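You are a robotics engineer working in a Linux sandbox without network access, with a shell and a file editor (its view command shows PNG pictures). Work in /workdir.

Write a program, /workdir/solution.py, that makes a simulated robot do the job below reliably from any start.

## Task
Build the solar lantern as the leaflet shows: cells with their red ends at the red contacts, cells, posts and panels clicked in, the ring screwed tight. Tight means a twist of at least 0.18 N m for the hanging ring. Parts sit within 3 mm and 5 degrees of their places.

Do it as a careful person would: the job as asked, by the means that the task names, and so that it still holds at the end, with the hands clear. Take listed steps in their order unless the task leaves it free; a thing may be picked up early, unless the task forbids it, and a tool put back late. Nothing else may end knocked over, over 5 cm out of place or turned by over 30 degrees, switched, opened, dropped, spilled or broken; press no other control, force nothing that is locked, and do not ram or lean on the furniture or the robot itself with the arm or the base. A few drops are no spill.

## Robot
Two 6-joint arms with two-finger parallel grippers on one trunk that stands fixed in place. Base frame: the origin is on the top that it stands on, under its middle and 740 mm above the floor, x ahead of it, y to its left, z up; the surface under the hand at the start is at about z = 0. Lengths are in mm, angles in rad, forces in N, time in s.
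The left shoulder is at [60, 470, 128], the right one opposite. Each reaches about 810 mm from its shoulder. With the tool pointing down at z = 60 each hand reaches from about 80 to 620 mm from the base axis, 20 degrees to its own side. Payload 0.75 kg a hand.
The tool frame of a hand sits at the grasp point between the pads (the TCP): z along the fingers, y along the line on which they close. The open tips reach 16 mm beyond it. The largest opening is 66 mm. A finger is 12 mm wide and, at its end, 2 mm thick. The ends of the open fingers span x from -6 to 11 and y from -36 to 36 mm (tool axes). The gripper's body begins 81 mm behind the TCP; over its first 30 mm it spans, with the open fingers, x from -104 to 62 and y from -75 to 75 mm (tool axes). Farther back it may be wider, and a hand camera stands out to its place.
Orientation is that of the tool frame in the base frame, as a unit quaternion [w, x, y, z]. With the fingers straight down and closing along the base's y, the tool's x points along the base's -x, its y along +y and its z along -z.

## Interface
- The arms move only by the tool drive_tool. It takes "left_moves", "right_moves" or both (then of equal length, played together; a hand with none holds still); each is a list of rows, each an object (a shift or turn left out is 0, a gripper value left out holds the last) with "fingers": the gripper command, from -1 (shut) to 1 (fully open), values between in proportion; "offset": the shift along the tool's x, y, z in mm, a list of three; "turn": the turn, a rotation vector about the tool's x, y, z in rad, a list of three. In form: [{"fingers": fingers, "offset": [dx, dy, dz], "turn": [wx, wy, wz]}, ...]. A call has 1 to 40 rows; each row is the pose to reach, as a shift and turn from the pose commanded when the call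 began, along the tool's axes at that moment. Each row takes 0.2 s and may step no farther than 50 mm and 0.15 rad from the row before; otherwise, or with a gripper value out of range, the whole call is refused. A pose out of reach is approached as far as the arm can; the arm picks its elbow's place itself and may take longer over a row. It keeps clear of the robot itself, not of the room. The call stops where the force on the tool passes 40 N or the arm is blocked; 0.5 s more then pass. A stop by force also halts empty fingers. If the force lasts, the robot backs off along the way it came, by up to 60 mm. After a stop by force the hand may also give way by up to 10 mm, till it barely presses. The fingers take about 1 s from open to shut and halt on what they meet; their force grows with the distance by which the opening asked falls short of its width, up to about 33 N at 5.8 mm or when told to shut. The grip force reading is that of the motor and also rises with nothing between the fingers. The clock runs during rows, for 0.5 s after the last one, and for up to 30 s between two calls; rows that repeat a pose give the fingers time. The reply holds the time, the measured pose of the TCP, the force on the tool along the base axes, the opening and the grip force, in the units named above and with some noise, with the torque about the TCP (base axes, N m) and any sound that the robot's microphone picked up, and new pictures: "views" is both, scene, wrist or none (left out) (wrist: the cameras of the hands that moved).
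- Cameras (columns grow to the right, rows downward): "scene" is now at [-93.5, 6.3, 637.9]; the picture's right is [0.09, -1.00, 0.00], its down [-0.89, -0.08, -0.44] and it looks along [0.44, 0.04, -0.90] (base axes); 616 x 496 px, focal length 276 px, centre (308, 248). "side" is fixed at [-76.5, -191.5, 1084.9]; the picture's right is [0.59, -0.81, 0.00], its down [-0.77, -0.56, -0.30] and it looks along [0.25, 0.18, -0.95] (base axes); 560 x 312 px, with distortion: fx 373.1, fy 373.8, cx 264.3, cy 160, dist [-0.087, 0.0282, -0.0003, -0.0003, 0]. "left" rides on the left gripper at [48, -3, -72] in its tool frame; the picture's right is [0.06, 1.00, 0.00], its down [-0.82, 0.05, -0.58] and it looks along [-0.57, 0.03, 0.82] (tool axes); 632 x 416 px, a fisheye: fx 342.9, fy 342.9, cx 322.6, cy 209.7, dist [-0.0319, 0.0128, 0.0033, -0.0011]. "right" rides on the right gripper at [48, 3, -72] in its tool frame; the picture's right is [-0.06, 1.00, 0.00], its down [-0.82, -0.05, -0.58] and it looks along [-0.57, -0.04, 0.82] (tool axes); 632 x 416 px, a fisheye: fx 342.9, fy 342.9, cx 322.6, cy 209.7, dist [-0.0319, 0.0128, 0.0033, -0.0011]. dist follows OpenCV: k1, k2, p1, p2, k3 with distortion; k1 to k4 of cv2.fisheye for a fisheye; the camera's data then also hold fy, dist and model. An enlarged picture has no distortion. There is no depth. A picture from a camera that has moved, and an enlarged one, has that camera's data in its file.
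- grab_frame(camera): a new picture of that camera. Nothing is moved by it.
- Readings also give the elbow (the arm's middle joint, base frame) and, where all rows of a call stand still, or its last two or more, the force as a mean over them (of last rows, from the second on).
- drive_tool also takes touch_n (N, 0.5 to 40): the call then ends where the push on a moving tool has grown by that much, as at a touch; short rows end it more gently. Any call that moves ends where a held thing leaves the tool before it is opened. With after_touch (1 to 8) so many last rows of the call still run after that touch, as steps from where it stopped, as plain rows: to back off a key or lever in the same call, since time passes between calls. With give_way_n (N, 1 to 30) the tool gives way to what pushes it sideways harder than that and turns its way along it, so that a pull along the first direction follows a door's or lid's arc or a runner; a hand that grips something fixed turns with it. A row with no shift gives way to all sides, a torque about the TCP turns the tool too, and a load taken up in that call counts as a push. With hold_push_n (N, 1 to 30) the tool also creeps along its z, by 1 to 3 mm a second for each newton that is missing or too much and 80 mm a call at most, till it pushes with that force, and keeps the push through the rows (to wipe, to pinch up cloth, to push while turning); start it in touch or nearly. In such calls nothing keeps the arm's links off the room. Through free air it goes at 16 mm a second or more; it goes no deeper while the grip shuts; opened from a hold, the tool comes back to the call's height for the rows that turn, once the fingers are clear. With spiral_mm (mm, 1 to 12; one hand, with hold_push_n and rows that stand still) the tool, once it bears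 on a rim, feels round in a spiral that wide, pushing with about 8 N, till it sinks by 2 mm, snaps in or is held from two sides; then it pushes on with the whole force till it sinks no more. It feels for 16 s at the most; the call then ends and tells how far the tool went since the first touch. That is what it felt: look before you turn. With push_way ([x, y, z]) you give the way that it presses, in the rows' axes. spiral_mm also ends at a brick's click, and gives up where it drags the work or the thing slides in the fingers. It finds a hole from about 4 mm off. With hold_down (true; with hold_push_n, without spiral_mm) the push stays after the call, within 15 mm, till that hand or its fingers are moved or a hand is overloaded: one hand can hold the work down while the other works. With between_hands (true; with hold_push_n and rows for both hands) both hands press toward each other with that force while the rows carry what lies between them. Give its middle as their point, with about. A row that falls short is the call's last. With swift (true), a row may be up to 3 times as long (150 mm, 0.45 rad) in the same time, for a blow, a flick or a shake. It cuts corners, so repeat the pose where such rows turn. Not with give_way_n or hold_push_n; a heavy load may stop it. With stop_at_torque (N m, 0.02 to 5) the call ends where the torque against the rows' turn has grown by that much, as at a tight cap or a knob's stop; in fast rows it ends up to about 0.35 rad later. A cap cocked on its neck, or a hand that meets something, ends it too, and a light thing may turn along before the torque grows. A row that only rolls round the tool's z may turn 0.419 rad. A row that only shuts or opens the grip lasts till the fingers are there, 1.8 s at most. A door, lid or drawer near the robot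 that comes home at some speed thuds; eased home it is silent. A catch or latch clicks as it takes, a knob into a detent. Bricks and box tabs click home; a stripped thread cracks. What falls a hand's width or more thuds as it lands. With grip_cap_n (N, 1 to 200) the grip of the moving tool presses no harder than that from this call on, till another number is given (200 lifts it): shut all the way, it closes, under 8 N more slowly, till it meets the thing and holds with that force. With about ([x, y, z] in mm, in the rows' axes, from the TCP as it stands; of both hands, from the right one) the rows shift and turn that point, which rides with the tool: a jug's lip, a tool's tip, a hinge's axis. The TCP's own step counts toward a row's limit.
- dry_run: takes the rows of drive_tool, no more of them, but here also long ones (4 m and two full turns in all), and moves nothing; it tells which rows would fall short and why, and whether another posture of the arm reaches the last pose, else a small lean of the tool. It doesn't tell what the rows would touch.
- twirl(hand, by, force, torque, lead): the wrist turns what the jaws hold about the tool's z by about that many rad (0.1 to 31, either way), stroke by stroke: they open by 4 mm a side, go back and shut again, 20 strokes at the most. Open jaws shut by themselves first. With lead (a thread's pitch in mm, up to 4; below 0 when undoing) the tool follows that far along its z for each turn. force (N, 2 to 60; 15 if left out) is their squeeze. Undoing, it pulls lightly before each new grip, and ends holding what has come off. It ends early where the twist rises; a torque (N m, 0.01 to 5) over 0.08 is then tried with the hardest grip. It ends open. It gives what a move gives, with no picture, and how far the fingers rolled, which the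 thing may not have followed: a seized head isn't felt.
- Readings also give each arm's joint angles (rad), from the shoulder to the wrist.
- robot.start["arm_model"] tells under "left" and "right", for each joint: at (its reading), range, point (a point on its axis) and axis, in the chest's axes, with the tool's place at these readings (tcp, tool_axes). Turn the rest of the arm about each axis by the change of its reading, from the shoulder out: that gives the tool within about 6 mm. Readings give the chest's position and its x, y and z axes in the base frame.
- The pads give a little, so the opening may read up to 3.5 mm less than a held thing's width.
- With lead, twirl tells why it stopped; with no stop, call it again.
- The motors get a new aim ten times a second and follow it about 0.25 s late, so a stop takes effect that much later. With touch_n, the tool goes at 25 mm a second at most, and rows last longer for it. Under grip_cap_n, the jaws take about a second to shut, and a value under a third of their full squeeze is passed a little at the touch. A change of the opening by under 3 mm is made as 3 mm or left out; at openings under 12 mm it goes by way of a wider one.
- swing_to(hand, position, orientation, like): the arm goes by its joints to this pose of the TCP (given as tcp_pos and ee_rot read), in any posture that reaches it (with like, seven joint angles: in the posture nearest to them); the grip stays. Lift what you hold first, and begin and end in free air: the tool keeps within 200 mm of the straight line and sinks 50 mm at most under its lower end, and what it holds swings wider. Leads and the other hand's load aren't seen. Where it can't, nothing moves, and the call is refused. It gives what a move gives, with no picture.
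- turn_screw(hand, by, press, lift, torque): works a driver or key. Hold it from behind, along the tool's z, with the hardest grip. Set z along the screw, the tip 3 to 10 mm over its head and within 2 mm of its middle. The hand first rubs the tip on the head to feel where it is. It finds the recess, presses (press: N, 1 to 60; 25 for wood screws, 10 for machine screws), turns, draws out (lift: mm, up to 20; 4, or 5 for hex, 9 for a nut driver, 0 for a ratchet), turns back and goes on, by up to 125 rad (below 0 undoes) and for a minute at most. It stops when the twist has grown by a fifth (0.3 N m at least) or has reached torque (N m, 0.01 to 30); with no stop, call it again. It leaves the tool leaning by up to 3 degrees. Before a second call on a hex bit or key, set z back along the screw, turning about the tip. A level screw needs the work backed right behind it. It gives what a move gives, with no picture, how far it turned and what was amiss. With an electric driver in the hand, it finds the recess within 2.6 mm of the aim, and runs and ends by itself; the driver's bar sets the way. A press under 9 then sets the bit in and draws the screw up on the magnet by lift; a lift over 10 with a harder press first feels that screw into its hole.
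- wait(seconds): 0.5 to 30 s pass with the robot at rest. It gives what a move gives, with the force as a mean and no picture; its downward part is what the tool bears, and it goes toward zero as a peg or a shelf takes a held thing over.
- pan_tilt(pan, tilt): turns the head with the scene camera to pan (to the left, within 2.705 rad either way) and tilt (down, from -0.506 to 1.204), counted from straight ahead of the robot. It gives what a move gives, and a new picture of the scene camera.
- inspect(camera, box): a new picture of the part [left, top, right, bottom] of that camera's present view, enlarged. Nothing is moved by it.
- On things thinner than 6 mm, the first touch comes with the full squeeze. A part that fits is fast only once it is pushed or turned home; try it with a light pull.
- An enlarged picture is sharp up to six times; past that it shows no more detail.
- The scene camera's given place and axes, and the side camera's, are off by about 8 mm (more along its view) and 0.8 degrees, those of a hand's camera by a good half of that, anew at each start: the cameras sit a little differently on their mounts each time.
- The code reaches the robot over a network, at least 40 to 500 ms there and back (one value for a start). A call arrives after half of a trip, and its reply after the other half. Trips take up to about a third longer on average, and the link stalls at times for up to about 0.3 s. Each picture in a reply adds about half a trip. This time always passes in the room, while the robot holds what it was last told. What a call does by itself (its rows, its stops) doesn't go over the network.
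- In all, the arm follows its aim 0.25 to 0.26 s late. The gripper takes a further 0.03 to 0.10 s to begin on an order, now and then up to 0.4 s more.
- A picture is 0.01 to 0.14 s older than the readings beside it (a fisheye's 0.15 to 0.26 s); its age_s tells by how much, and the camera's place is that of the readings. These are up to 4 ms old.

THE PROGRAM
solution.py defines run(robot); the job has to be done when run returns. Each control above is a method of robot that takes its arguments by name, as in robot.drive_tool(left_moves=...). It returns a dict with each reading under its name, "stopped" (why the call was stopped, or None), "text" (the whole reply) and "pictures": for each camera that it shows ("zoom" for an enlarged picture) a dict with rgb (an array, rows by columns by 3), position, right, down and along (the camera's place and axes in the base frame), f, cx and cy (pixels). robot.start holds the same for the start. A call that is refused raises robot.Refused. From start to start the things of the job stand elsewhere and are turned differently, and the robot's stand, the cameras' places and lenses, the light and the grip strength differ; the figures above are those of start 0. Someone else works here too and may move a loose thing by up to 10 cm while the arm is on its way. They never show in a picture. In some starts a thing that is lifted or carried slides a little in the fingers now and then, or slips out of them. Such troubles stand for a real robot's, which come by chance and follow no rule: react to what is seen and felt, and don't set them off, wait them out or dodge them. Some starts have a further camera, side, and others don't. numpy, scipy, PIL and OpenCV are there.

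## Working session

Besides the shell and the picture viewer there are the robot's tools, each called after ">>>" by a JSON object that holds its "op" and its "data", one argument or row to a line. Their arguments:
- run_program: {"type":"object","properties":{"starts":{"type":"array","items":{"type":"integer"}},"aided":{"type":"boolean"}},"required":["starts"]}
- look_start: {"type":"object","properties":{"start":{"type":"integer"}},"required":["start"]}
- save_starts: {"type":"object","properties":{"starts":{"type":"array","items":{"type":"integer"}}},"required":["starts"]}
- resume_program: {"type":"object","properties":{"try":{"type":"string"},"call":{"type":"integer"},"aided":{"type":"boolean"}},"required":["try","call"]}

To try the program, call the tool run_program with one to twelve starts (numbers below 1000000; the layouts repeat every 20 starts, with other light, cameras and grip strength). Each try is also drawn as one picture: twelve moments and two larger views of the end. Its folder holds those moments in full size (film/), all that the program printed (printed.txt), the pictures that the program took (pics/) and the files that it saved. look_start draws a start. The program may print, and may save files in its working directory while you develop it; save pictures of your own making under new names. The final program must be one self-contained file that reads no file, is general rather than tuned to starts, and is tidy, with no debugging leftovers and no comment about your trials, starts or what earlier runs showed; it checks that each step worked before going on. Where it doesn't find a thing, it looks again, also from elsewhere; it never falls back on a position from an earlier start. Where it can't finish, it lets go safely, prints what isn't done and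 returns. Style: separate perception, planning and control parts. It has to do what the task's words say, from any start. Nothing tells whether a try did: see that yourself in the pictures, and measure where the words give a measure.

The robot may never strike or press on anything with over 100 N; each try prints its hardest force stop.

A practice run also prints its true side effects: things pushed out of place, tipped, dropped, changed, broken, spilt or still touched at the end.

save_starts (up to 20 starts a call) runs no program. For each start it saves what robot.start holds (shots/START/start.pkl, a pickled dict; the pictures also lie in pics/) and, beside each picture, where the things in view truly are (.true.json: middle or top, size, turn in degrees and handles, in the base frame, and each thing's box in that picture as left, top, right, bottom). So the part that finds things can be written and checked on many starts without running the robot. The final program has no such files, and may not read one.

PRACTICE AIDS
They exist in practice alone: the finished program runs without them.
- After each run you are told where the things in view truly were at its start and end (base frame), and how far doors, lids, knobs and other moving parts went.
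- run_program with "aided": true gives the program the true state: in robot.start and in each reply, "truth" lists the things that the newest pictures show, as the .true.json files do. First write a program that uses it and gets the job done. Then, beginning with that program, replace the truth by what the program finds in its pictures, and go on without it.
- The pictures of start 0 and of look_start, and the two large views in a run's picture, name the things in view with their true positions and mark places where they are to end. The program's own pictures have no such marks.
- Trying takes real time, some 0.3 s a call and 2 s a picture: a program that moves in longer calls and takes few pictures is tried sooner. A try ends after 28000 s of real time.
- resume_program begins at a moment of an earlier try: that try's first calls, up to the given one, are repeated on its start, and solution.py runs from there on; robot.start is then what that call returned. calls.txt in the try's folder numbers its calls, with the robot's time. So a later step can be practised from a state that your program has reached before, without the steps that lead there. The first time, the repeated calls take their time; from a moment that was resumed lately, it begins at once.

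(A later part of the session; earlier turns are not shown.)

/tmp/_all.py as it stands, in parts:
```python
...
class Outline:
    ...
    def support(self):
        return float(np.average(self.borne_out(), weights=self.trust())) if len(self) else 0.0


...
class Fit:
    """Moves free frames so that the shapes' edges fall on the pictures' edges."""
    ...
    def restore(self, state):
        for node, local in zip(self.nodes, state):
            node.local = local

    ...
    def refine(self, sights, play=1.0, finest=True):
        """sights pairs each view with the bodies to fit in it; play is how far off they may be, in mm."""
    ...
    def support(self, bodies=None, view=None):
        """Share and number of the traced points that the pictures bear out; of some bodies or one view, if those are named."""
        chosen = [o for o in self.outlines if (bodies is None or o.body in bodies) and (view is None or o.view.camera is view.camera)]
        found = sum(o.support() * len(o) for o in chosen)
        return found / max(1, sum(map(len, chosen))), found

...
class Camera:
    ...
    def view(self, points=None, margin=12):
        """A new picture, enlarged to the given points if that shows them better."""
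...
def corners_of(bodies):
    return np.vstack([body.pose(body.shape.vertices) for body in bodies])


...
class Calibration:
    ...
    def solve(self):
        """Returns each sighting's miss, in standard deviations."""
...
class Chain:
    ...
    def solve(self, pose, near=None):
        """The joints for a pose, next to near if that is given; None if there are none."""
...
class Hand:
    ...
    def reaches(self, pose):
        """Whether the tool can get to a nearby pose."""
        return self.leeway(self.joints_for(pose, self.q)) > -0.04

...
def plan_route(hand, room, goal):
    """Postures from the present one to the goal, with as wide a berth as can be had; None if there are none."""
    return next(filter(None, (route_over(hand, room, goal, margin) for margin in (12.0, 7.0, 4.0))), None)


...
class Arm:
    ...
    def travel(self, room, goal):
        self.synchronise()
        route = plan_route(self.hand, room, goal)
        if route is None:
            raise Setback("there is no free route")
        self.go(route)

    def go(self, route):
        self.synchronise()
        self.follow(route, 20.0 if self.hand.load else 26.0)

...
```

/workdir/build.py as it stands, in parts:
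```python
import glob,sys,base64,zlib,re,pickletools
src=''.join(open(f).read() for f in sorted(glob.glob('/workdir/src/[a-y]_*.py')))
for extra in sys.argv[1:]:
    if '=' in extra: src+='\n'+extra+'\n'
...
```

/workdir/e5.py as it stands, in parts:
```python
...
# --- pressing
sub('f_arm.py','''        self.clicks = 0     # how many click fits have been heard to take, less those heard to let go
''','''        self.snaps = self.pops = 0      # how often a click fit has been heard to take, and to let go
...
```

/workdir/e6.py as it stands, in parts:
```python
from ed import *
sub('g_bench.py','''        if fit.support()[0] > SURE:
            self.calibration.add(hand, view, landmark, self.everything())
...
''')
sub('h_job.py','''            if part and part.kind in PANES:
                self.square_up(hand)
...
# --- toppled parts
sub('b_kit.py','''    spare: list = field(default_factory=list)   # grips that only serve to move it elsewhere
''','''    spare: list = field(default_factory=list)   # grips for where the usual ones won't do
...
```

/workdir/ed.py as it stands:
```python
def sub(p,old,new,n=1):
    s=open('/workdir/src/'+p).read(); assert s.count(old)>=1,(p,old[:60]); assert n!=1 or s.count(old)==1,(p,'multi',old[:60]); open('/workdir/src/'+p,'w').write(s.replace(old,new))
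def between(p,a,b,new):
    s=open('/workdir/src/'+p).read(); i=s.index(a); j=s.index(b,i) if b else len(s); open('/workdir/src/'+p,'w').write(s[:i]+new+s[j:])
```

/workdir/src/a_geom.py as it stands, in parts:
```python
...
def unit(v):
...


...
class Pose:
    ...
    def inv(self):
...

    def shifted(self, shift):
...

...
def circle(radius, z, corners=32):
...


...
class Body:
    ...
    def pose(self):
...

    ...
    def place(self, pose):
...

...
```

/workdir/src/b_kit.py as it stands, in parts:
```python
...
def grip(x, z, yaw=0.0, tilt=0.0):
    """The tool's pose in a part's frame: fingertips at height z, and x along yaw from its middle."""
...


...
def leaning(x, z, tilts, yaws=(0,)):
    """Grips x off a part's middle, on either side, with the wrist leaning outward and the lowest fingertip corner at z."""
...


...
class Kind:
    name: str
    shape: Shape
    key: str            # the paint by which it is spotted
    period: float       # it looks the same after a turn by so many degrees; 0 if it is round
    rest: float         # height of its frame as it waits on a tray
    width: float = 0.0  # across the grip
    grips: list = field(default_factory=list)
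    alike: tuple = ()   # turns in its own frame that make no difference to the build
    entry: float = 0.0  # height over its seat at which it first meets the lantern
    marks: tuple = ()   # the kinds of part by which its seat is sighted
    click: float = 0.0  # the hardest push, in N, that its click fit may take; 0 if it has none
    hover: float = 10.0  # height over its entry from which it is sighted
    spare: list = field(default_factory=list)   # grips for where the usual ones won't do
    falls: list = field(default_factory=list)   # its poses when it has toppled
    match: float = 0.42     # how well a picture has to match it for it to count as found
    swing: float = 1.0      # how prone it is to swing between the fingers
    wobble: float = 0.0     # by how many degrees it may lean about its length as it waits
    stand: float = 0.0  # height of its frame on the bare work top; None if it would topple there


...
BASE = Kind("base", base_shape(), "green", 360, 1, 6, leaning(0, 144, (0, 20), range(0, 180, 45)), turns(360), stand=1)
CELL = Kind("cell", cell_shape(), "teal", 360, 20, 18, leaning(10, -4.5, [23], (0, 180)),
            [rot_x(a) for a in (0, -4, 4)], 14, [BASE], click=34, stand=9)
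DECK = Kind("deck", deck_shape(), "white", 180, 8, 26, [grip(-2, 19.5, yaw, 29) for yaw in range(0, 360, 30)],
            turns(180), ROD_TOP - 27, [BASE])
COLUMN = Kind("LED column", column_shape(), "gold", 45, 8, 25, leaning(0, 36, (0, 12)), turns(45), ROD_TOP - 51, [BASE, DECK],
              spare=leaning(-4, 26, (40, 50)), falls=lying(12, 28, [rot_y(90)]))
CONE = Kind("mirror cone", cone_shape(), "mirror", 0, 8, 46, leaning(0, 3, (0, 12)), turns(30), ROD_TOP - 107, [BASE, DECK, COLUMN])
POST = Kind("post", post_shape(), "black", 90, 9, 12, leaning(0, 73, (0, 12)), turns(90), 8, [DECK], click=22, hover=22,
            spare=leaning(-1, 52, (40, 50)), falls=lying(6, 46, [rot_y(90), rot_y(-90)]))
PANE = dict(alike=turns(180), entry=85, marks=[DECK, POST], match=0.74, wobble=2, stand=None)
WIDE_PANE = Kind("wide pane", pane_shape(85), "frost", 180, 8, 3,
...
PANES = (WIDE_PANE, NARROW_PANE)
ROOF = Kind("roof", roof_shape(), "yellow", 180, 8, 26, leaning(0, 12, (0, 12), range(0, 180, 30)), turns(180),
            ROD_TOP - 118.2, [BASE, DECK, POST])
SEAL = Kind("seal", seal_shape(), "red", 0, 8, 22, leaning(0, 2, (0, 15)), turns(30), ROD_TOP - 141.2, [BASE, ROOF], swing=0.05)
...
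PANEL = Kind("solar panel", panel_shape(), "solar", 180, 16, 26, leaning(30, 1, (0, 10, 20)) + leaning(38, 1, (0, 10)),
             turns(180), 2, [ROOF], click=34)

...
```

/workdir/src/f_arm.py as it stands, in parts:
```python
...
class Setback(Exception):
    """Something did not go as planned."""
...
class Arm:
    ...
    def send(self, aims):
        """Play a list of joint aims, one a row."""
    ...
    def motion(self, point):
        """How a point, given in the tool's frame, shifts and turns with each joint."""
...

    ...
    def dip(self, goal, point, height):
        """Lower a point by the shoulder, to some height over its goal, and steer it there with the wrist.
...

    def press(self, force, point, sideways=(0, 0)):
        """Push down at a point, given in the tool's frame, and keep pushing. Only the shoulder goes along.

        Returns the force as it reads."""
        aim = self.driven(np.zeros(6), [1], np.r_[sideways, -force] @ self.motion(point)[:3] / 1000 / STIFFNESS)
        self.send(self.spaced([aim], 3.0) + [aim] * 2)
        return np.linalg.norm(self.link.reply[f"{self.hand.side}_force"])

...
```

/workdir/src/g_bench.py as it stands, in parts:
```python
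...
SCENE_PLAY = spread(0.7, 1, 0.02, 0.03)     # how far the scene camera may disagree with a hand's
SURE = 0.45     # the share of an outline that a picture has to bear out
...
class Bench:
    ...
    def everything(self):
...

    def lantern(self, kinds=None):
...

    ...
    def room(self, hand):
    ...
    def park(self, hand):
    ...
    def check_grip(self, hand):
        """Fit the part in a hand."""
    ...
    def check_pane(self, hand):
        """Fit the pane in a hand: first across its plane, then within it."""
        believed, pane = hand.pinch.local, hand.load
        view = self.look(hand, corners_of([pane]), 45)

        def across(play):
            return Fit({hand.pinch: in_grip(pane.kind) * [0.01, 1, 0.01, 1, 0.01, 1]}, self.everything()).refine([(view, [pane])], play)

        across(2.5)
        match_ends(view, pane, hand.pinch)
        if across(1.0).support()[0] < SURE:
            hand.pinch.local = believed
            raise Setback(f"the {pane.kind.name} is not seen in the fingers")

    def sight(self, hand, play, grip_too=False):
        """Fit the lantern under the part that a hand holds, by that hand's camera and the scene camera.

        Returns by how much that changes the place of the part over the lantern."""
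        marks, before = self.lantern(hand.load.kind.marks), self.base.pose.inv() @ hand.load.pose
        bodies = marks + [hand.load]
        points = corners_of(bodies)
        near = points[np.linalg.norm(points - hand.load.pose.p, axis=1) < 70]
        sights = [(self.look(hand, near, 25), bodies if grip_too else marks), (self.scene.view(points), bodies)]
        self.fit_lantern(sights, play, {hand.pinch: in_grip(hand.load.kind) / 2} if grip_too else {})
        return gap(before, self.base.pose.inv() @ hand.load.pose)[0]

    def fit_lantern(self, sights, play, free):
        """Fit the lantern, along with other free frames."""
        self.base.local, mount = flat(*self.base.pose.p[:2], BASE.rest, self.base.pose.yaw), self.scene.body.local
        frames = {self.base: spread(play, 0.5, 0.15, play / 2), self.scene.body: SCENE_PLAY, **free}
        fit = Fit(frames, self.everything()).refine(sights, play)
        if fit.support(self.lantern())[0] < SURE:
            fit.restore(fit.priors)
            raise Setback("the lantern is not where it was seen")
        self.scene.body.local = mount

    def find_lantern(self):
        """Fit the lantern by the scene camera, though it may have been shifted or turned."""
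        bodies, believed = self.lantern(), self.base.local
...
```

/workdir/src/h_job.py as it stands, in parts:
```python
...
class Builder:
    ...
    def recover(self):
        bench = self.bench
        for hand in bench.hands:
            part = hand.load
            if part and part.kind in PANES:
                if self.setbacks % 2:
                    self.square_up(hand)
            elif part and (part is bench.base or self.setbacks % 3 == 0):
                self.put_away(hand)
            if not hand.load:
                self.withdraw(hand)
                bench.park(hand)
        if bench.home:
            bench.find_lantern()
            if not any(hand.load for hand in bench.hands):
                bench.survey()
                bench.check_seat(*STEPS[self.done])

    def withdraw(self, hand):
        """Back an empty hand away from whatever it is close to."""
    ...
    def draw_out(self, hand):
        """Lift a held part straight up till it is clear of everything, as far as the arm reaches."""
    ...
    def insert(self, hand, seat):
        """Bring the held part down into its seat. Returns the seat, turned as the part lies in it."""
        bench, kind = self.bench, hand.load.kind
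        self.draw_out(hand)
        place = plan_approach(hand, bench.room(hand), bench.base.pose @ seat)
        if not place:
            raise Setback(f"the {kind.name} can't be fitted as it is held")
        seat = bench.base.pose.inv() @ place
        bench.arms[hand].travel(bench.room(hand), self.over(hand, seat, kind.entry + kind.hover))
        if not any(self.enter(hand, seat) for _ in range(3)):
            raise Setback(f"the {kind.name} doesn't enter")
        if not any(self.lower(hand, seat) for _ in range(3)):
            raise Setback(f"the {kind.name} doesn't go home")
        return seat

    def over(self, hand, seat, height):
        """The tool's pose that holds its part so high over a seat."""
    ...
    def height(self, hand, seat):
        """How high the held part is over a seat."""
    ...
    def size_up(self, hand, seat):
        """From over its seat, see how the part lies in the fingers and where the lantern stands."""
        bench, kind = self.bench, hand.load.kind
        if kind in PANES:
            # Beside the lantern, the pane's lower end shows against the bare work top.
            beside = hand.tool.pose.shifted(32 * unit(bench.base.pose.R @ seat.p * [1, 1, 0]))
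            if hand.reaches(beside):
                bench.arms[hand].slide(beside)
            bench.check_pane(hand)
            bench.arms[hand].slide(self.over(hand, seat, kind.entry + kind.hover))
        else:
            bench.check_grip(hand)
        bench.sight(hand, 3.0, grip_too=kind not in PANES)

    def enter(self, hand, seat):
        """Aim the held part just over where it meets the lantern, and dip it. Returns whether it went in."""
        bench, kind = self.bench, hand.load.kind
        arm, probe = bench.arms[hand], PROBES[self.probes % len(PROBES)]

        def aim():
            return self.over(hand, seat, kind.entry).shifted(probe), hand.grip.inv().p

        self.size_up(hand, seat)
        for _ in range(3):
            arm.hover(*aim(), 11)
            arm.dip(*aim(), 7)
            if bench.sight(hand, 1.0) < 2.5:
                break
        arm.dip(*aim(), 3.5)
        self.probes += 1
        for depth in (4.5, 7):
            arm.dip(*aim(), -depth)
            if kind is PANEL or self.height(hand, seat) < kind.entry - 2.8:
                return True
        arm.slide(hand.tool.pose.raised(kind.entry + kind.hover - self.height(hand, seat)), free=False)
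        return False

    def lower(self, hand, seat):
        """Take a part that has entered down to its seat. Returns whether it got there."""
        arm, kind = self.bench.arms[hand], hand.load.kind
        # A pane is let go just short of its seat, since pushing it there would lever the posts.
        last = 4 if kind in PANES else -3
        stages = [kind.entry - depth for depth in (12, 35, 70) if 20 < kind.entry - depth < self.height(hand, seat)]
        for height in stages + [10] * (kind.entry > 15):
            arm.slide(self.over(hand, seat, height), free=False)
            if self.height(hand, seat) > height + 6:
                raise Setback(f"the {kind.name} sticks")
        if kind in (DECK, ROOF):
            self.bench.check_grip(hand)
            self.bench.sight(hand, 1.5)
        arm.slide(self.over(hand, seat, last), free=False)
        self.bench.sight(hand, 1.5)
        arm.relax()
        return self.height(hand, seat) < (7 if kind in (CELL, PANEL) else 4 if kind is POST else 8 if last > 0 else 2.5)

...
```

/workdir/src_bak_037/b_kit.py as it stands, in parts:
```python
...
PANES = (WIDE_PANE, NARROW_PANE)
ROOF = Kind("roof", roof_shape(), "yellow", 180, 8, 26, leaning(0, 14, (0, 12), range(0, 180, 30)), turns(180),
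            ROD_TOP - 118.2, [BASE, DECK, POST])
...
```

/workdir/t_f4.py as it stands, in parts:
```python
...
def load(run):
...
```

```bash
cd /workdir; cat > /tmp/e.py <<'EOF'
import sys; sys.path.insert(0,'/workdir')
from ed import *
sub('b_kit.py','''    hover: float = 10.0  # height over its entry from which it is sighted
''','''    hover: float = 10.0  # height over its entry from which it is sighted
    proud: float = 2.5  # height over its seat at which it may stop when lowered
''')
sub('b_kit.py','14, [BASE], click=34, stand=9)','14, [BASE], click=34, proud=7, stand=9)')
sub('b_kit.py','''ROD_TOP - 51, [BASE, DECK],
              spare''','''ROD_TOP - 51, [BASE, DECK],
              hover=15, spare''')
sub('b_kit.py','''click=22, hover=22,
            spare''','''click=22, hover=22,
            proud=4, spare''')
sub('b_kit.py','marks=[DECK, POST], match=0.74','marks=[DECK, POST], hover=15, proud=14, match=0.74')
sub('b_kit.py','leaning(0, 12, (0, 12), range(0, 180, 30))','leaning(0, 14, (0, 12), range(0, 180, 30))')
sub('b_kit.py','2, [ROOF], click=34)','2, [ROOF], click=34, proud=7)\nON_THE_ROD = (DECK, COLUMN, CONE, ROOF, SEAL)')
sub('f_arm.py','''    def press(self, force''','''    def stir(self, point, radius):
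        """Circle a point with the wrist, while the push on it stays as it is."""
        steps = np.linalg.solve(self.motion(point)[:2, 3:5], circle(radius, 0, 6)[:, :2].T).T
        self.send([self.aim + np.r_[0, 0, 0, step, 0] for step in steps for _ in range(2)] + [self.aim] * 2)

    def press(self, force''')
sub('h_job.py','''        for depth in (4.5, 7):
            arm.dip(*aim(), -depth)
            if kind is PANEL or self.height(hand, seat) < kind.entry - 2.8:
                return True
''','''        for depth in (4.5, 7):
            arm.dip(*aim(), -depth)
            if entered():
                return True
        if kind in ON_THE_ROD:
            arm.stir(hand.grip.inv().p, 2.2)
            if entered():
                return True
''')
sub('h_job.py','''        self.size_up(hand, seat)
        for _ in range(3):''','''        def entered():
            return kind is PANEL or kind.entry - self.height(hand, seat) > (3.9 if kind in ON_THE_ROD else 2.8)

        self.size_up(hand, seat)
        for _ in range(3):''')
sub('h_job.py','''< (7 if kind in (CELL, PANEL) else 4 if kind is POST else 8 if last > 0 else 2.5)''','< kind.proud')
between('h_job.py','''        bench, kind = self.bench, hand.load.kind
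        if kind in PANES:
            # Beside''','''        else:
            bench.check_grip(hand)''','''        bench, kind = self.bench, hand.load.kind
        if kind in PANES:
            # Beside the lantern, the pane's lower end shows against the bare work top.
            arm, tool, outward = bench.arms[hand], hand.tool.pose, bench.base.pose.R @ seat.p * [1, 1, 0]
            beside, opposite = tool.shifted(32 * unit(outward)), tool.shifted(-2 * outward - 40 * unit(outward))
            move = arm.slide if hand.reaches(beside) else functools.partial(arm.travel, bench.room(hand))
            move(beside if hand.reaches(beside) else opposite)
            bench.check_pane(hand)
            move(self.over(hand, seat, kind.entry + kind.hover))
''')
sub('h_job.py','''            if not hand.load:
                self.withdraw(hand)
                bench.park(hand)
        if bench.home:''','''            if not hand.load:
                self.withdraw(hand)
                bench.park(hand)
            elif self.setbacks > 1 or part.kind in PANES:
                with contextlib.suppress(Setback):
                    self.draw_out(hand)
                    bench.park(hand)
        if bench.home:''')
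sub('g_bench.py','''        if across(1.0).support()[0] < SURE:
            hand''','''        if across(1.0).support()[0] < SURE and self.in_scene(pane) < 0.6:
            hand''')
sub('g_bench.py','''    def sight(self, hand, play''','''    def in_scene(self, part):
        """How well the scene camera bears out a part's place."""
        fit = Fit({self.scene.body: SCENE_PLAY}, self.everything()).refine([(self.scene.view(corners_of([part]), 15), [part])], 2.0)
        fit.restore(fit.priors)
        return fit.support()[0]

    def sight(self, hand, play''')
sub('g_bench.py','''        fit = Fit(frames, self.everything()).refine(sights, play)
        if fit.support(self.lantern())[0] < SURE:
            fit.restore(fit.priors)
            raise Setback("the lantern is not where it was seen")
        self.scene.body.local = mount
''','''        fit = Fit(frames, self.everything())
        for reach in (play, play + 3):
            if fit.refine(sights, reach).support(self.lantern())[0] >= SURE:
                self.scene.body.local = mount
                return
            fit.restore(fit.priors)
        raise Setback("the lantern is not where it was seen")
''')
EOF
python3 /tmp/e.py; head -22 src/a_geom.py; grep -n "def circle" -A5 src/a_geom.py
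```

```text
import contextlib
import copy
import itertools
from dataclasses import dataclass, field

import cv2
import numpy as np
from scipy.ndimage import maximum_filter1d
from scipy.optimize import least_squares
from scipy.spatial.transform import Rotation

# ---------------------------------------------------------------- geometry


def rot(vector):
    return cv2.Rodrigues(np.array(vector, float))[0]


def rot_x(degrees):
    return rot([np.radians(degrees), 0, 0])


140:def circle(radius, z, corners=32):
141-    a = np.arange(corners) * 2 * np.pi / corners
142-    return np.c_[radius * np.cos(a), radius * np.sin(a), np.full(corners, float(z))]
143-
144-
145-def block(xs, ys, zs, paint, at=Pose(), **options):
```

```bash
cd /workdir; cat > /tmp/e.py <<'EOF'
import sys; sys.path.insert(0,'/workdir')
from ed import *
between('h_job.py','''            arm, tool, outward = bench''','''        else:
            bench.check_grip(hand)''','''            arm, room, outward = bench.arms[hand], bench.room(hand), bench.base.pose.R @ seat.p * [1, 1, 0]
            beside = [hand.tool.pose.shifted(way) for way in (32 * unit(outward), -2 * outward - 40 * unit(outward))]
            route = next(filter(None, (plan_route(hand, room, pose) for pose in beside)), None)
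            if route:
                arm.go(route)
            bench.check_pane(hand)
            arm.travel(room, self.over(hand, seat, kind.entry + kind.hover))
''')
EOF
python3 /tmp/e.py; (python3 t_pl2.py 0 > p0.txt & python3 t_pl2.py 1 > p1.txt; wait); cat p0.txt p1.txt
```

```text
0 [202.  14.] -71 NONE-cel wl0 wl0 nl0 nl0 NONE-rin 7s
2 [205.  25.] -110 wl1 wl0 nl0 nl0 8s
4 [205.  25.] -90 wl0 wl0 nl0 nl0 9s
6 [205.  25.] -81 wl0 wl0 nl0 nl0 9s
8 [205.  25.] -106 wl0 wl0 nl0 nl0 8s
10 [205.  25.] -53 wl0 wl0 nl0 nl0 15s
12 [205.  25.] -105 wl0 wl0 nl0 nl0 8s
14 [205.  25.] -71 wl0 wl0 nl0 nl0 NONE-rin 8s
16 [205.  25.] -106 wl0 wl0 nl0 nl0 8s
18 [205.  25.] -72 wl0 wl0 nl0 nl0 8s
1 [205.  25.] -77 wl0 wl0 nl0 nl0 8s
3 [205.  25.] -92 wl0 wl0 nl0 nl0 8s
5 [205.  25.] -101 wl0 wl0 nl0 nl0 9s
7 [205.  25.] -73 wl0 wl0 nl0 nl0 8s
9 [205.  25.] -76 wl0 wl0 nl0 nl0 8s
11 [205.  25.] -100 wl0 wl0 nl0 nl0 8s
13 [205.  25.] -106 wl0 wl0 nl0 nl0 8s
15 [205.  25.] -107 wl0 wl0 nl0 nl0 8s
17 [205.  20.] -93 wl0 wl0 nl0 nl0 8s
19 [205.  25.] -89 wl0 wl0 nl0 nl0 9s
```

```bash
cd /workdir; python3 build.py z_dev.py x_job.py; python3 -c "import ast;ast.parse(open('solution.py').read())"
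```

```text
2558 lines
```

>>> {"op": "run_program", "data": {
  "starts": [40,43,44,48,49,50,51,52],
  "aided": true
}}

```text
start 40: the program ran to its end; ended at 1782 s after 1038 calls; force stops 0; side effects: none; picture: runs/039_start40/film.png
truly, at the start (base frame, mm): lantern base middle [192.0, -27.0, 80.0], turned -71.0 degrees; lantern deck middle [105.0, -210.0, 22.0], turned -90.0 degrees; led column middle [255.0, -330.0, 36.0], turned -90.0 degrees; mirror cone middle [195.0, -330.0, 15.0], turned -90.0 degrees; wide frosted pane middle [213.0, 332.0, 50.0], turned -89.0 degrees; narrow frosted pane middle [214.0, 222.0, 50.0], turned -89.0 degrees; wide frosted pane middle [273.0, 333.0, 50.0], turned -89.0 degrees; narrow frosted pane middle [274.0, 223.0, 50.0], turned -89.0 degrees; lantern roof middle [230.0, -210.0, 20.0], turned -90.0 degrees; red seal middle [130.0, -330.0, 12.0], turned -90.0 degrees; lantern cell middle [52.0, 330.0, 20.0], turned -89.0 degrees; lantern cell middle [53.0, 220.0, 20.0], turned -89.0 degrees; corner post middle [131.0, 351.0, 55.0], turned -89.0 degrees; corner post middle [132.0, 301.0, 55.0], turned -89.0 degrees; corner post middle [133.0, 251.0, 55.0], turned -89.0 degrees; corner post middle [133.0, 201.0, 55.0], turned -89.0 degrees
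truly, at the end (base frame, mm): lantern base middle [192.0, 31.0, 80.0], turned -83.0 degrees; lantern deck middle [193.0, 32.0, 38.0], turned 97.0 degrees; led column middle [193.0, 32.0, 80.0], turned 52.0 degrees; mirror cone middle [193.0, 32.0, 115.0], turned 71.0 degrees; wide frosted pane middle [229.0, 36.0, 81.0], turned -83.0 degrees; narrow frosted pane middle [199.0, -13.0, 81.0], turned -173.0 degrees; wide frosted pane middle [158.0, 28.0, 81.0], turned -83.0 degrees; narrow frosted pane middle [188.0, 78.0, 81.0], turned -173.0 degrees; lantern roof middle [194.0, 32.0, 130.0], turned -83.0 degrees; red seal middle [194.0, 32.0, 146.0], turned 41.0 degrees; lantern cell middle [172.0, 29.0, 16.0], turned -84.0 degrees; lantern cell middle [214.0, 34.0, 16.0], turned -83.0 degrees; corner post middle [152.0, 73.0, 78.0], turned -83.0 degrees; corner post middle [223.0, 82.0, 78.0], turned -83.0 degrees; corner post middle [163.0, -18.0, 77.0], turned -171.0 degrees; corner post middle [234.0, -9.0, 77.0], turned -86.0 degrees
Step 16: a pose is out of reach.
done 18 unheard 0

start 43: the program ran to its end; ended at 1507 s after 992 calls; force stops 0; side effects: none; picture: runs/039_start43/film.png
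truly, at the start (base frame, mm): lantern base middle [207.0, 27.0, 80.0], turned -92.0 degrees; lantern deck middle [105.0, -210.0, 22.0], turned -90.0 degrees; led column middle [255.0, -330.0, 36.0], turned -90.0 degrees; mirror cone middle [195.0, -330.0, 15.0], turned -90.0 degrees; wide frosted pane middle [208.0, 331.0, 50.0], turned -91.0 degrees; narrow frosted pane middle [207.0, 221.0, 50.0], turned -91.0 degrees; wide frosted pane middle [268.0, 330.0, 50.0], turned -91.0 degrees; narrow frosted pane middle [267.0, 220.0, 50.0], turned -91.0 degrees; lantern roof middle [230.0, -210.0, 20.0], turned -90.0 degrees; red seal middle [130.0, -330.0, 12.0], turned -90.0 degrees; lantern cell middle [47.0, 333.0, 20.0], turned -91.0 degrees; lantern cell middle [45.0, 223.0, 20.0], turned -91.0 degrees; corner post middle [127.0, 352.0, 55.0], turned -91.0 degrees; corner post middle [126.0, 302.0, 55.0], turned -91.0 degrees; corner post middle [126.0, 252.0, 55.0], turned -91.0 degrees; corner post middle [125.0, 202.0, 55.0], turned -91.0 degrees
truly, at the end (base frame, mm): lantern base middle [220.0, 28.0, 80.0], turned -99.0 degrees; lantern deck middle [222.0, 28.0, 38.0], turned -99.0 degrees; led column middle [222.0, 28.0, 80.0], turned 81.0 degrees; mirror cone middle [222.0, 28.0, 115.0], turned 83.0 degrees; wide frosted pane middle [257.0, 22.0, 81.0], turned -99.0 degrees; narrow frosted pane middle [229.0, 73.0, 81.0], turned -9.0 degrees; wide frosted pane middle [186.0, 33.0, 81.0], turned -99.0 degrees; narrow frosted pane middle [215.0, -18.0, 81.0], turned -9.0 degrees; lantern roof middle [222.0, 27.0, 130.0], turned -99.0 degrees; red seal middle [221.0, 27.0, 146.0], turned 85.0 degrees; lantern cell middle [201.0, 31.0, 16.0], turned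 -99.0 degrees; lantern cell middle [242.0, 24.0, 16.0], turned -99.0 degrees; corner post middle [193.0, 79.0, 77.0], turned -99.0 degrees; corner post middle [264.0, 68.0, 78.0], turned -99.0 degrees; corner post middle [179.0, -12.0, 77.0], turned -99.0 degrees; corner post middle [250.0, -23.0, 78.0], turned -99.0 degrees
Step 16: the ring slipped out of the fingers.
done 18 unheard 0

start 44: the program ran to its end; ended at 2536 s after 1470 calls; force stops 1, the hardest at 42 N; side effects: none; picture: runs/039_start44/film.png
truly, at the start (base frame, mm): lantern base middle [201.0, -4.0, 80.0], turned -90.0 degrees; lantern deck middle [105.0, -210.0, 22.0], turned -90.0 degrees; led column middle [255.0, -330.0, 36.0], turned -90.0 degrees; mirror cone middle [195.0, -330.0, 15.0], turned -90.0 degrees; wide frosted pane middle [211.0, 337.0, 50.0], turned -88.0 degrees; narrow frosted pane middle [214.0, 227.0, 50.0], turned -88.0 degrees; wide frosted pane middle [271.0, 339.0, 50.0], turned -88.0 degrees; narrow frosted pane middle [274.0, 229.0, 50.0], turned -88.0 degrees; lantern roof middle [230.0, -210.0, 20.0], turned -90.0 degrees; red seal middle [130.0, -330.0, 12.0], turned -90.0 degrees; lantern cell middle [49.0, 332.0, 20.0], turned -88.0 degrees; lantern cell middle [53.0, 222.0, 20.0], turned -88.0 degrees; corner post middle [129.0, 355.0, 55.0], turned -88.0 degrees; corner post middle [130.0, 305.0, 55.0], turned -88.0 degrees; corner post middle [132.0, 255.0, 55.0], turned -88.0 degrees; corner post middle [133.0, 205.0, 55.0], turned -88.0 degrees
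truly, at the end (base frame, mm): lantern base middle [191.0, -2.0, 80.0], turned -101.0 degrees; lantern deck middle [192.0, -2.0, 38.0], turned -100.0 degrees; led column middle [192.0, -3.0, 80.0], turned 79.0 degrees; mirror cone middle [192.0, -2.0, 115.0], turned 52.0 degrees; wide frosted pane middle [228.0, -9.0, 81.0], turned -101.0 degrees; narrow frosted pane middle [184.0, -48.0, 81.0], turned -10.0 degrees; wide frosted pane middle [157.0, 5.0, 81.0], turned -100.0 degrees; narrow frosted pane middle [201.0, 43.0, 81.0], turned -10.0 degrees; lantern roof middle [193.0, -1.0, 130.0], turned -101.0 degrees; red seal middle [193.0, -1.0, 146.0], turned 51.0 degrees; lantern cell middle [172.0, 2.0, 16.0], turned -101.0 degrees; lantern cell middle [213.0, -6.0, 15.0], turned -101.0 degrees; corner post middle [165.0, 50.0, 78.0], turned -100.0 degrees; corner post middle [236.0, 37.0, 78.0], turned -100.0 degrees; corner post middle [149.0, -41.0, 78.0], turned -101.0 degrees; corner post middle [219.0, -54.0, 77.0], turned -100.0 degrees
Step 1: the left arm's sightings don't agree.
Step 3: there is no free route.
Step 3: there is no free route.
Step 3: there is no free route.
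Step 16: there is no way to take the ring to its seat.
Step 16: there is no way to take the ring to its seat.
Step 16: there is no way to take the ring to its seat.
Step 17: the arm was stopped in row 32 (right hand): the force on the tool passed its limit at 42 N (the readings are from after the stop); the commanded pose is now the measured one.
Step 17: the lantern is not where it was seen.
Step 17: the solar panel can't be fitted as it is held.
Step 17: the solar panel doesn't click.
Step 17: the solar panel can't be taken as planned.
done 18 unheard 1

start 48: the program ran to its end; ended at 1816 s after 1081 calls; force stops 0; side effects: none; picture: runs/039_start48/film.png
truly, at the start (base frame, mm): lantern base middle [219.0, 30.0, 80.0], turned -106.0 degrees; lantern deck middle [105.0, -210.0, 22.0], turned -90.0 degrees; led column middle [255.0, -330.0, 36.0], turned -90.0 degrees; mirror cone middle [195.0, -330.0, 15.0], turned -90.0 degrees; wide frosted pane middle [225.0, 343.0, 50.0], turned -89.0 degrees; narrow frosted pane middle [227.0, 233.0, 50.0], turned -89.0 degrees; wide frosted pane middle [285.0, 344.0, 50.0], turned -89.0 degrees; narrow frosted pane middle [287.0, 234.0, 50.0], turned -89.0 degrees; lantern roof middle [230.0, -210.0, 20.0], turned -90.0 degrees; red seal middle [130.0, -330.0, 12.0], turned -90.0 degrees; lantern cell middle [63.0, 339.0, 20.0], turned -89.0 degrees; lantern cell middle [66.0, 229.0, 20.0], turned -89.0 degrees; corner post middle [143.0, 361.0, 55.0], turned -89.0 degrees; corner post middle [144.0, 311.0, 55.0], turned -89.0 degrees; corner post middle [145.0, 261.0, 55.0], turned -89.0 degrees; corner post middle [146.0, 211.0, 55.0], turned -89.0 degrees
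truly, at the end (base frame, mm): lantern base middle [201.0, 21.0, 80.0], turned -109.0 degrees; lantern deck middle [203.0, 21.0, 38.0], turned -109.0 degrees; led column middle [203.0, 22.0, 80.0], turned 71.0 degrees; mirror cone middle [203.0, 21.0, 115.0], turned 74.0 degrees; wide frosted pane middle [237.0, 10.0, 81.0], turned -109.0 degrees; narrow frosted pane middle [187.0, -21.0, 81.0], turned -19.0 degrees; wide frosted pane middle [169.0, 34.0, 81.0], turned -109.0 degrees; narrow frosted pane middle [218.0, 65.0, 81.0], turned -19.0 degrees; lantern roof middle [203.0, 21.0, 130.0], turned 71.0 degrees; red seal middle [202.0, 21.0, 146.0], turned 75.0 degrees; lantern cell middle [183.0, 28.0, 15.0], turned -110.0 degrees; lantern cell middle [222.0, 14.0, 15.0], turned -109.0 degrees; corner post middle [184.0, 77.0, 78.0], turned -110.0 degrees; corner post middle [252.0, 53.0, 78.0], turned -19.0 degrees; corner post middle [154.0, -10.0, 78.0], turned -110.0 degrees; corner post middle [222.0, -34.0, 77.0], turned -110.0 degrees
Step 14: the roof is not where it was seen.
Step 16: the ring is not seen in the fingers.
Step 16: the ring is not seen in the fingers.
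Step 16: the ring is not seen in the fingers.
done 18 unheard 0

start 49: the program ran to its end; ended at 1866 s after 1068 calls; force stops 0; side effects: none; picture: runs/039_start49/film.png
truly, at the start (base frame, mm): lantern base middle [212.0, -13.0, 80.0], turned -76.0 degrees; lantern deck middle [105.0, -210.0, 22.0], turned -90.0 degrees; led column middle [255.0, -330.0, 36.0], turned -90.0 degrees; mirror cone middle [195.0, -330.0, 15.0], turned -90.0 degrees; wide frosted pane middle [211.0, 338.0, 50.0], turned -86.0 degrees; narrow frosted pane middle [219.0, 228.0, 50.0], turned -86.0 degrees; wide frosted pane middle [271.0, 342.0, 50.0], turned -86.0 degrees; narrow frosted pane middle [279.0, 233.0, 50.0], turned -86.0 degrees; lantern roof middle [230.0, -210.0, 20.0], turned -90.0 degrees; red seal middle [130.0, -330.0, 12.0], turned -90.0 degrees; lantern cell middle [50.0, 327.0, 20.0], turned -86.0 degrees; lantern cell middle [58.0, 217.0, 20.0], turned -86.0 degrees; corner post middle [129.0, 352.0, 55.0], turned -86.0 degrees; corner post middle [132.0, 302.0, 55.0], turned -86.0 degrees; corner post middle [136.0, 252.0, 55.0], turned -86.0 degrees; corner post middle [139.0, 203.0, 55.0], turned -86.0 degrees
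truly, at the end (base frame, mm): lantern base middle [183.0, 8.0, 80.0], turned -86.0 degrees; lantern deck middle [184.0, 8.0, 38.0], turned -87.0 degrees; led column middle [184.0, 8.0, 80.0], turned 93.0 degrees; mirror cone middle [183.0, 8.0, 115.0], turned 158.0 degrees; wide frosted pane middle [220.0, 10.0, 81.0], turned -87.0 degrees; narrow frosted pane middle [186.0, -38.0, 81.0], turned 3.0 degrees; wide frosted pane middle [148.0, 6.0, 81.0], turned -86.0 degrees; narrow frosted pane middle [180.0, 54.0, 81.0], turned 4.0 degrees; lantern roof middle [184.0, 8.0, 130.0], turned -86.0 degrees; red seal middle [184.0, 7.0, 146.0], turned 126.0 degrees; lantern cell middle [163.0, 6.0, 15.0], turned -86.0 degrees; lantern cell middle [205.0, 9.0, 16.0], turned -86.0 degrees; corner post middle [145.0, 52.0, 78.0], turned -87.0 degrees; corner post middle [217.0, 56.0, 78.0], turned -86.0 degrees; corner post middle [150.0, -40.0, 77.0], turned -87.0 degrees; corner post middle [222.0, -36.0, 78.0], turned -87.0 degrees
Step 1: the left arm's sightings don't agree.
Step 17: the solar panel slipped out of the fingers.
Step 17: the solar panel is not where it was seen.
Step 17: the solar panel is not where it was seen.
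Step 17: the solar panel is not where it was seen.
Step 17: the solar panel is not where it was seen.
Step 17: the solar panel is not where it was seen.
Step 17: the solar panel is not where it was seen.
Step 17: the solar panel is not where it was seen.
done 16 unheard 0

start 50: the program ran to its end; ended at 1620 s after 1018 calls; force stops 0; side effects: none; picture: runs/039_start50/film.png
truly, at the start (base frame, mm): lantern base middle [219.0, 53.0, 80.0], turned -53.0 degrees; lantern deck middle [105.0, -210.0, 22.0], turned -90.0 degrees; led column middle [255.0, -330.0, 36.0], turned -90.0 degrees; mirror cone middle [195.0, -330.0, 15.0], turned -90.0 degrees; wide frosted pane middle [224.0, 339.0, 50.0], turned -90.0 degrees; narrow frosted pane middle [224.0, 229.0, 50.0], turned -90.0 degrees; wide frosted pane middle [284.0, 339.0, 50.0], turned -90.0 degrees; narrow frosted pane middle [284.0, 229.0, 50.0], turned -90.0 degrees; lantern roof middle [230.0, -210.0, 20.0], turned -90.0 degrees; red seal middle [130.0, -330.0, 12.0], turned -90.0 degrees; lantern cell middle [62.0, 338.0, 20.0], turned -90.0 degrees; lantern cell middle [63.0, 228.0, 20.0], turned -90.0 degrees; corner post middle [142.0, 358.0, 55.0], turned -90.0 degrees; corner post middle [142.0, 308.0, 55.0], turned -90.0 degrees; corner post middle [143.0, 258.0, 55.0], turned -90.0 degrees; corner post middle [143.0, 208.0, 55.0], turned -90.0 degrees
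truly, at the end (base frame, mm): lantern base middle [200.0, 31.0, 80.0], turned -63.0 degrees; lantern deck middle [201.0, 32.0, 38.0], turned 117.0 degrees; led column middle [201.0, 32.0, 80.0], turned 162.0 degrees; mirror cone middle [201.0, 31.0, 115.0], turned 120.0 degrees; wide frosted pane middle [233.0, 49.0, 81.0], turned -63.0 degrees; narrow frosted pane middle [222.0, -10.0, 81.0], turned -153.0 degrees; wide frosted pane middle [169.0, 16.0, 81.0], turned -63.0 degrees; narrow frosted pane middle [180.0, 73.0, 81.0], turned -153.0 degrees; lantern roof middle [201.0, 32.0, 130.0], turned -62.0 degrees; red seal middle [201.0, 32.0, 146.0], turned 119.0 degrees; lantern cell middle [182.0, 22.0, 16.0], turned -62.0 degrees; lantern cell middle [220.0, 42.0, 16.0], turned -63.0 degrees; corner post middle [148.0, 56.0, 78.0], turned -63.0 degrees; corner post middle [212.0, 89.0, 78.0], turned -62.0 degrees; corner post middle [190.0, -26.0, 78.0], turned -153.0 degrees; corner post middle [254.0, 7.0, 78.0], turned -63.0 degrees
done 18 unheard 0

start 51: the program ran to its end; ended at 1794 s after 1028 calls; force stops 0; side effects: none; picture: runs/039_start51/film.png
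truly, at the start (base frame, mm): lantern base middle [214.0, -15.0, 80.0], turned -100.0 degrees; lantern deck middle [105.0, -210.0, 22.0], turned -90.0 degrees; led column middle [255.0, -330.0, 36.0], turned -90.0 degrees; mirror cone middle [195.0, -330.0, 15.0], turned -90.0 degrees; wide frosted pane middle [223.0, 336.0, 50.0], turned -86.0 degrees; narrow frosted pane middle [230.0, 226.0, 50.0], turned -86.0 degrees; wide frosted pane middle [282.0, 339.0, 50.0], turned -86.0 degrees; narrow frosted pane middle [289.0, 230.0, 50.0], turned -86.0 degrees; lantern roof middle [230.0, -210.0, 20.0], turned -90.0 degrees; red seal middle [130.0, -330.0, 12.0], turned -90.0 degrees; lantern cell middle [62.0, 325.0, 20.0], turned -86.0 degrees; lantern cell middle [69.0, 216.0, 20.0], turned -86.0 degrees; corner post middle [140.0, 350.0, 55.0], turned -86.0 degrees; corner post middle [143.0, 300.0, 55.0], turned -86.0 degrees; corner post middle [146.0, 251.0, 55.0], turned -86.0 degrees; corner post middle [150.0, 201.0, 55.0], turned -86.0 degrees
truly, at the end (base frame, mm): lantern base middle [202.0, 36.0, 80.0], turned -113.0 degrees; lantern deck middle [203.0, 36.0, 38.0], turned -113.0 degrees; led column middle [203.0, 36.0, 80.0], turned 67.0 degrees; mirror cone middle [203.0, 36.0, 115.0], turned 67.0 degrees; wide frosted pane middle [236.0, 22.0, 81.0], turned -113.0 degrees; narrow frosted pane middle [186.0, -6.0, 81.0], turned -23.0 degrees; wide frosted pane middle [170.0, 50.0, 81.0], turned -113.0 degrees; narrow frosted pane middle [221.0, 78.0, 81.0], turned -23.0 degrees; lantern roof middle [203.0, 36.0, 130.0], turned -113.0 degrees; red seal middle [203.0, 36.0, 146.0], turned 70.0 degrees; lantern cell middle [184.0, 44.0, 16.0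], turned -113.0 degrees; lantern cell middle [223.0, 28.0, 16.0], turned -113.0 degrees; corner post middle [188.0, 92.0, 78.0], turned -113.0 degrees; corner post middle [254.0, 64.0, 78.0], turned -113.0 degrees; corner post middle [152.0, 7.0, 78.0], turned -113.0 degrees; corner post middle [219.0, -21.0, 77.0], turned -113.0 degrees
done 18 unheard 0

start 52: the program ran to its end; ended at 1730 s after 1030 calls; force stops 0; side effects: none; picture: runs/039_start52/film.png
truly, at the start (base frame, mm): lantern base middle [235.0, 43.0, 80.0], turned -105.0 degrees; lantern deck middle [105.0, -210.0, 22.0], turned -90.0 degrees; led column middle [255.0, -330.0, 36.0], turned -90.0 degrees; mirror cone middle [195.0, -330.0, 15.0], turned -90.0 degrees; wide frosted pane middle [198.0, 338.0, 50.0], turned -89.0 degrees; narrow frosted pane middle [199.0, 228.0, 50.0], turned -89.0 degrees; wide frosted pane middle [258.0, 339.0, 50.0], turned -89.0 degrees; narrow frosted pane middle [259.0, 229.0, 50.0], turned -89.0 degrees; lantern roof middle [230.0, -210.0, 20.0], turned -90.0 degrees; red seal middle [130.0, -330.0, 12.0], turned -90.0 degrees; lantern cell middle [36.0, 336.0, 20.0], turned -89.0 degrees; lantern cell middle [38.0, 226.0, 20.0], turned -89.0 degrees; corner post middle [116.0, 357.0, 55.0], turned -89.0 degrees; corner post middle [117.0, 307.0, 55.0], turned -89.0 degrees; corner post middle [118.0, 257.0, 55.0], turned -89.0 degrees; corner post middle [118.0, 207.0, 55.0], turned -89.0 degrees
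truly, at the end (base frame, mm): lantern base middle [207.0, 23.0, 80.0], turned -109.0 degrees; lantern deck middle [208.0, 23.0, 38.0], turned -109.0 degrees; led column middle [209.0, 23.0, 80.0], turned 162.0 degrees; mirror cone middle [208.0, 22.0, 115.0], turned 161.0 degrees; wide frosted pane middle [243.0, 11.0, 81.0], turned -108.0 degrees; narrow frosted pane middle [193.0, -21.0, 81.0], turned -18.0 degrees; wide frosted pane middle [174.0, 34.0, 81.0], turned -108.0 degrees; narrow frosted pane middle [223.0, 67.0, 81.0], turned -18.0 degrees; lantern roof middle [208.0, 23.0, 130.0], turned -109.0 degrees; red seal middle [208.0, 22.0, 146.0], turned 132.0 degrees; lantern cell middle [189.0, 29.0, 16.0], turned -109.0 degrees; lantern cell middle [228.0, 15.0, 15.0], turned -109.0 degrees; corner post middle [189.0, 78.0, 77.0], turned -108.0 degrees; corner post middle [257.0, 55.0, 78.0], turned -109.0 degrees; corner post middle [160.0, -10.0, 78.0], turned -109.0 degrees; corner post middle [228.0, -32.0, 78.0], turned -109.0 degrees
done 18 unheard 0
```

```bash
cd /workdir; cat > f.sh <<'EOF'
#!/bin/bash
# f.sh RUN FROM TO  : log between "=== STEP FROM " and "=== STEP TO "
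awk -v a="=== STEP $2 " -v b="=== STEP $3 " 'index($0,a)&&!f{f=1;print;next} f&&index($0,b){print;exit} f{print}' /workdir/runs/$1*/log.txt | sed 's/; scene.*//; s/  */ /g; s/ [0-9]*s\]/]/; s/\[ /[/g; s/ Room//; s/refine/R/; s/droop\[[^]]*\]//' | grep -v "${4:-XXXX}" | cut -c1-${W:-190}
EOF
chmod +x f.sh; grep "=== STEP" runs/039_start44/log.txt | sed 's/.*STEP //; s/ real.*//' | tr '\n' ';'; echo; head -130 runs/039_start44/log.txt | grep -v "< travel\|CALL" | sed 's/  */ /g' | cut -c1-260 | grep "cal \|found\|truth"; ./f.sh 039_start44 2 3 | grep -v "confirm\|dip\|> withdraw\|> recover" | head -50
```

```text
0r1 call 58;0 call 140;1 call 202;2 call 240;2r1 call 240;2r2 call 241;2r3 call 242;2 call 248;3 call 293;4 call 333;5 call 373;6 call 415;7 call 454;8 call 495;9 call 535;10 call 572;11 call 642;12 call 680;13 call 716;14 call 760;15 call 797;15r1 call 821;15 call 826;15r2 call 846;15 call 851;15r3 call 871;15 call 876;16 call 1051;16r1 call 1065;16 call 1066;16r2 call 1103;16 call 1105;16r3 call 1105;16 call 1121;16r4 call 1260;16 call 1265;16r5 call 1270;16 call 1275;17 call 1394;
[9 10s] found 3 of 3 [1, 2, 3] deck(112.2,-210.5,1.7 y-89.5 l0.4); base(208.6,-4.1,-8.9 y-89.1 l0.5); roof(240.4,-210.9,-3.9 y-89.3 l0.2)
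[13 10s] found 1 of 1 [7] leaflet(355.5,-32.1,12.5 y7.5 l0.3)
[58 107s] cal [0.59 0.26 0.28 0.29 0.45]
[63 108s] found 3 of 3 [32, 33, 34] deck(113.0,-209.9,3.6 y-89.6 l0.3); roof(239.8,-210.1,1.5 y-89.6 l0.7); base(118.7,-41.6,-5.2 y-86.7 l0.7)
[67 108s] found 1 of 1 [38] leaflet(357.5,-31.4,12.2 y7.3 l0.2)
[140 263s] found 16 of 16 [79, 80, 81] narrow pane(276.4,225.8,8.0 y-88.5 l0.6); narrow pane(216.2,224.3,8.0 y-88.6 l0.8); wide pane(273.3,336.1,7.8 y-89.2 l1.0); solar panel(20.7,-310.1,16.2 y-90.2 l0.2); wide pane(212.5,333.9,7.9 y-88.8 l1.6); seal(129.3,-33
[140 263s] cal [0.86 0.39 0.76 0.51 1.01 0.55 0.88 0.95 0.89 1.01 1.47 1.53 1.96 1.34 0.95 1.17 1.33 1.02 1.87]
[140 263s] truth: deck [-0.38 -2.78 0.02] y-0.3; roof [-0.22 -3.67 2.27] y-0.3; base [ 0.51 -2.23 1. ] y-0.3; narrow pane [ 2.88 -3.22 -0.55] y-0.5; narrow pane [ 2.74 -2.71 -0.55] y-0.6; wide pane [ 2.99 -2.76 -0.69] y-1.2; wide pane [ 2.67 -3.07 -0.6 ] y-0.8
[240] === STEP 2 call 240 real 367 setbacks 0
[240] > install deck (0.0,0.0,23.0 y0.0 l0.0)
[240] > fetch deck (0.0,0.0,23.0 y0.0 l0.0)
[240] > take deck Grasp
[240] > grasp deck Grasp
[240] ! travel there is no free route
[240] ! grasp there is no free route
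[240] ! take there is no free route
[240] ! fetch there is no free route
[240] ! install there is no free route
[240] === STEP 2r1 call 240
[241] ! slide a pose is out of reach
[241] ! travel there is no free route
[241] ! recover there is no free route
[241] === STEP 2r2 call 241
[242] ! slide a pose is out of reach
[242] ! travel there is no free route
[242] ! recover there is no free route
[242] === STEP 2r3 call 242
[243] ! slide a pose is out of reach
[244] < travel (340.0,423.1,240.0 y170.5 l180.0) miss [0.67 0.48 0.98][-0. -0.12 -0.28] F[6.1 -1.1 3.6] w60.8
[244] > find_lantern
[245] track base [110] 0.81/639 | 0.81/639 | 0.81/640 => -0.2 0.1 0.0 |0.0 -0.1 0.0
[245] > survey
[248] found 0 of 0 [111, 112, 113] 
[248] === STEP 2 call 248 real 416 setbacks 3
[248] > install deck (0.0,0.0,23.0 y0.0 l0.0)
[248] > fetch deck (0.0,0.0,23.0 y0.0 l0.0)
[248] > take deck Grasp
[248] > grasp deck Grasp
[249] < travel (126.9,-225.8,81.8 y-30.3 l151.0) miss [-0.06 -1.04 -0.01][-0.01 0.3 0.08] F[0.4 0.9 2.2] w30.8
[250] > locate right deck
[253] track deck [114, 115] 0.99/530 0.98/540 => -0.0 -0.1 0.6 |-0.2 0.1 0.0
[253] < locate 0.63 
[255] < slide (116.6,-219.8,60.5 y-30.3 l150.8) miss [-0.01 -0.33 0.74][-0.01 0.09 0.42] F[1.2 -0.1 2.7] w37.8
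[256] < slide (108.1,-214.8,43.1 y-30.3 l150.8) miss [-0.6 -0.21 0.6 ][0.08 -0.25 0.18] F[3.1 1.7 2.3] w37.8
[258] < slide (107.0,-215.3,68.3 y-30.1 l150.8) miss [-0.85 -2.5 -1.89][-0.35 0.13 -0.15] F[0.7 0.1 -6.8] w24.8
[258] > check_grip right
[261] track deck [116, 117] 0.90/256 0.97/463 | 0.90/257 0.97/462 | 0.90/256 0.97/462 | 0.90/256 0.97/462 => -0.3 0.0 0.2 |-0.1 0.4 0.4
[261] < fetch right 
[261] > insert right (0.0,0.0,23.0 y0.0 l0.0)
[262] < travel (183.0,4.8,201.5 y-27.5 l150.8) miss [0.2 -0.34 -0.88][0.05 -0.36 -0.21] F[-5.7 -10. -4.6] w24.8 load(0.3,0.4,165.1 y-0.2 l0.4)
[262] > enter right (-0.0,0.0,23.0 y0.0 l0.0)
[262] > size_up right (-0.0,0.0,23.0 y0.0 l0.0)
[262] > check_grip right
[265] track deck [118, 119] 0.86/246 0.92/443 | 0.86/245 0.92/444 | 0.86/245 0.92/442 | 0.86/245 0.92/444 => -0.0 -0.1 0.1 |-0.0 -0.1 -0.0
[268] R [120, 121] base 0.79/877, deck 0.85/788 ; base 1.0 0.7 1.2 |-0.2 0.0 0.0
[269] < slide (183.2,2.4,204.3 y-26.8 l150.8) miss [0.48 -0.36 -0.33][-0.06 0.02 -0.41] F[5.4 12. 2. ] w24.8 load(1.0,-0.5,166.6 y-0.4 l1.3)
[273] R [122, 123] base 0.77/864, deck 0.93/343 ; base -0.3 0.0 1.1 |-0.2 0.0 0.0
[275] < enter True 
```

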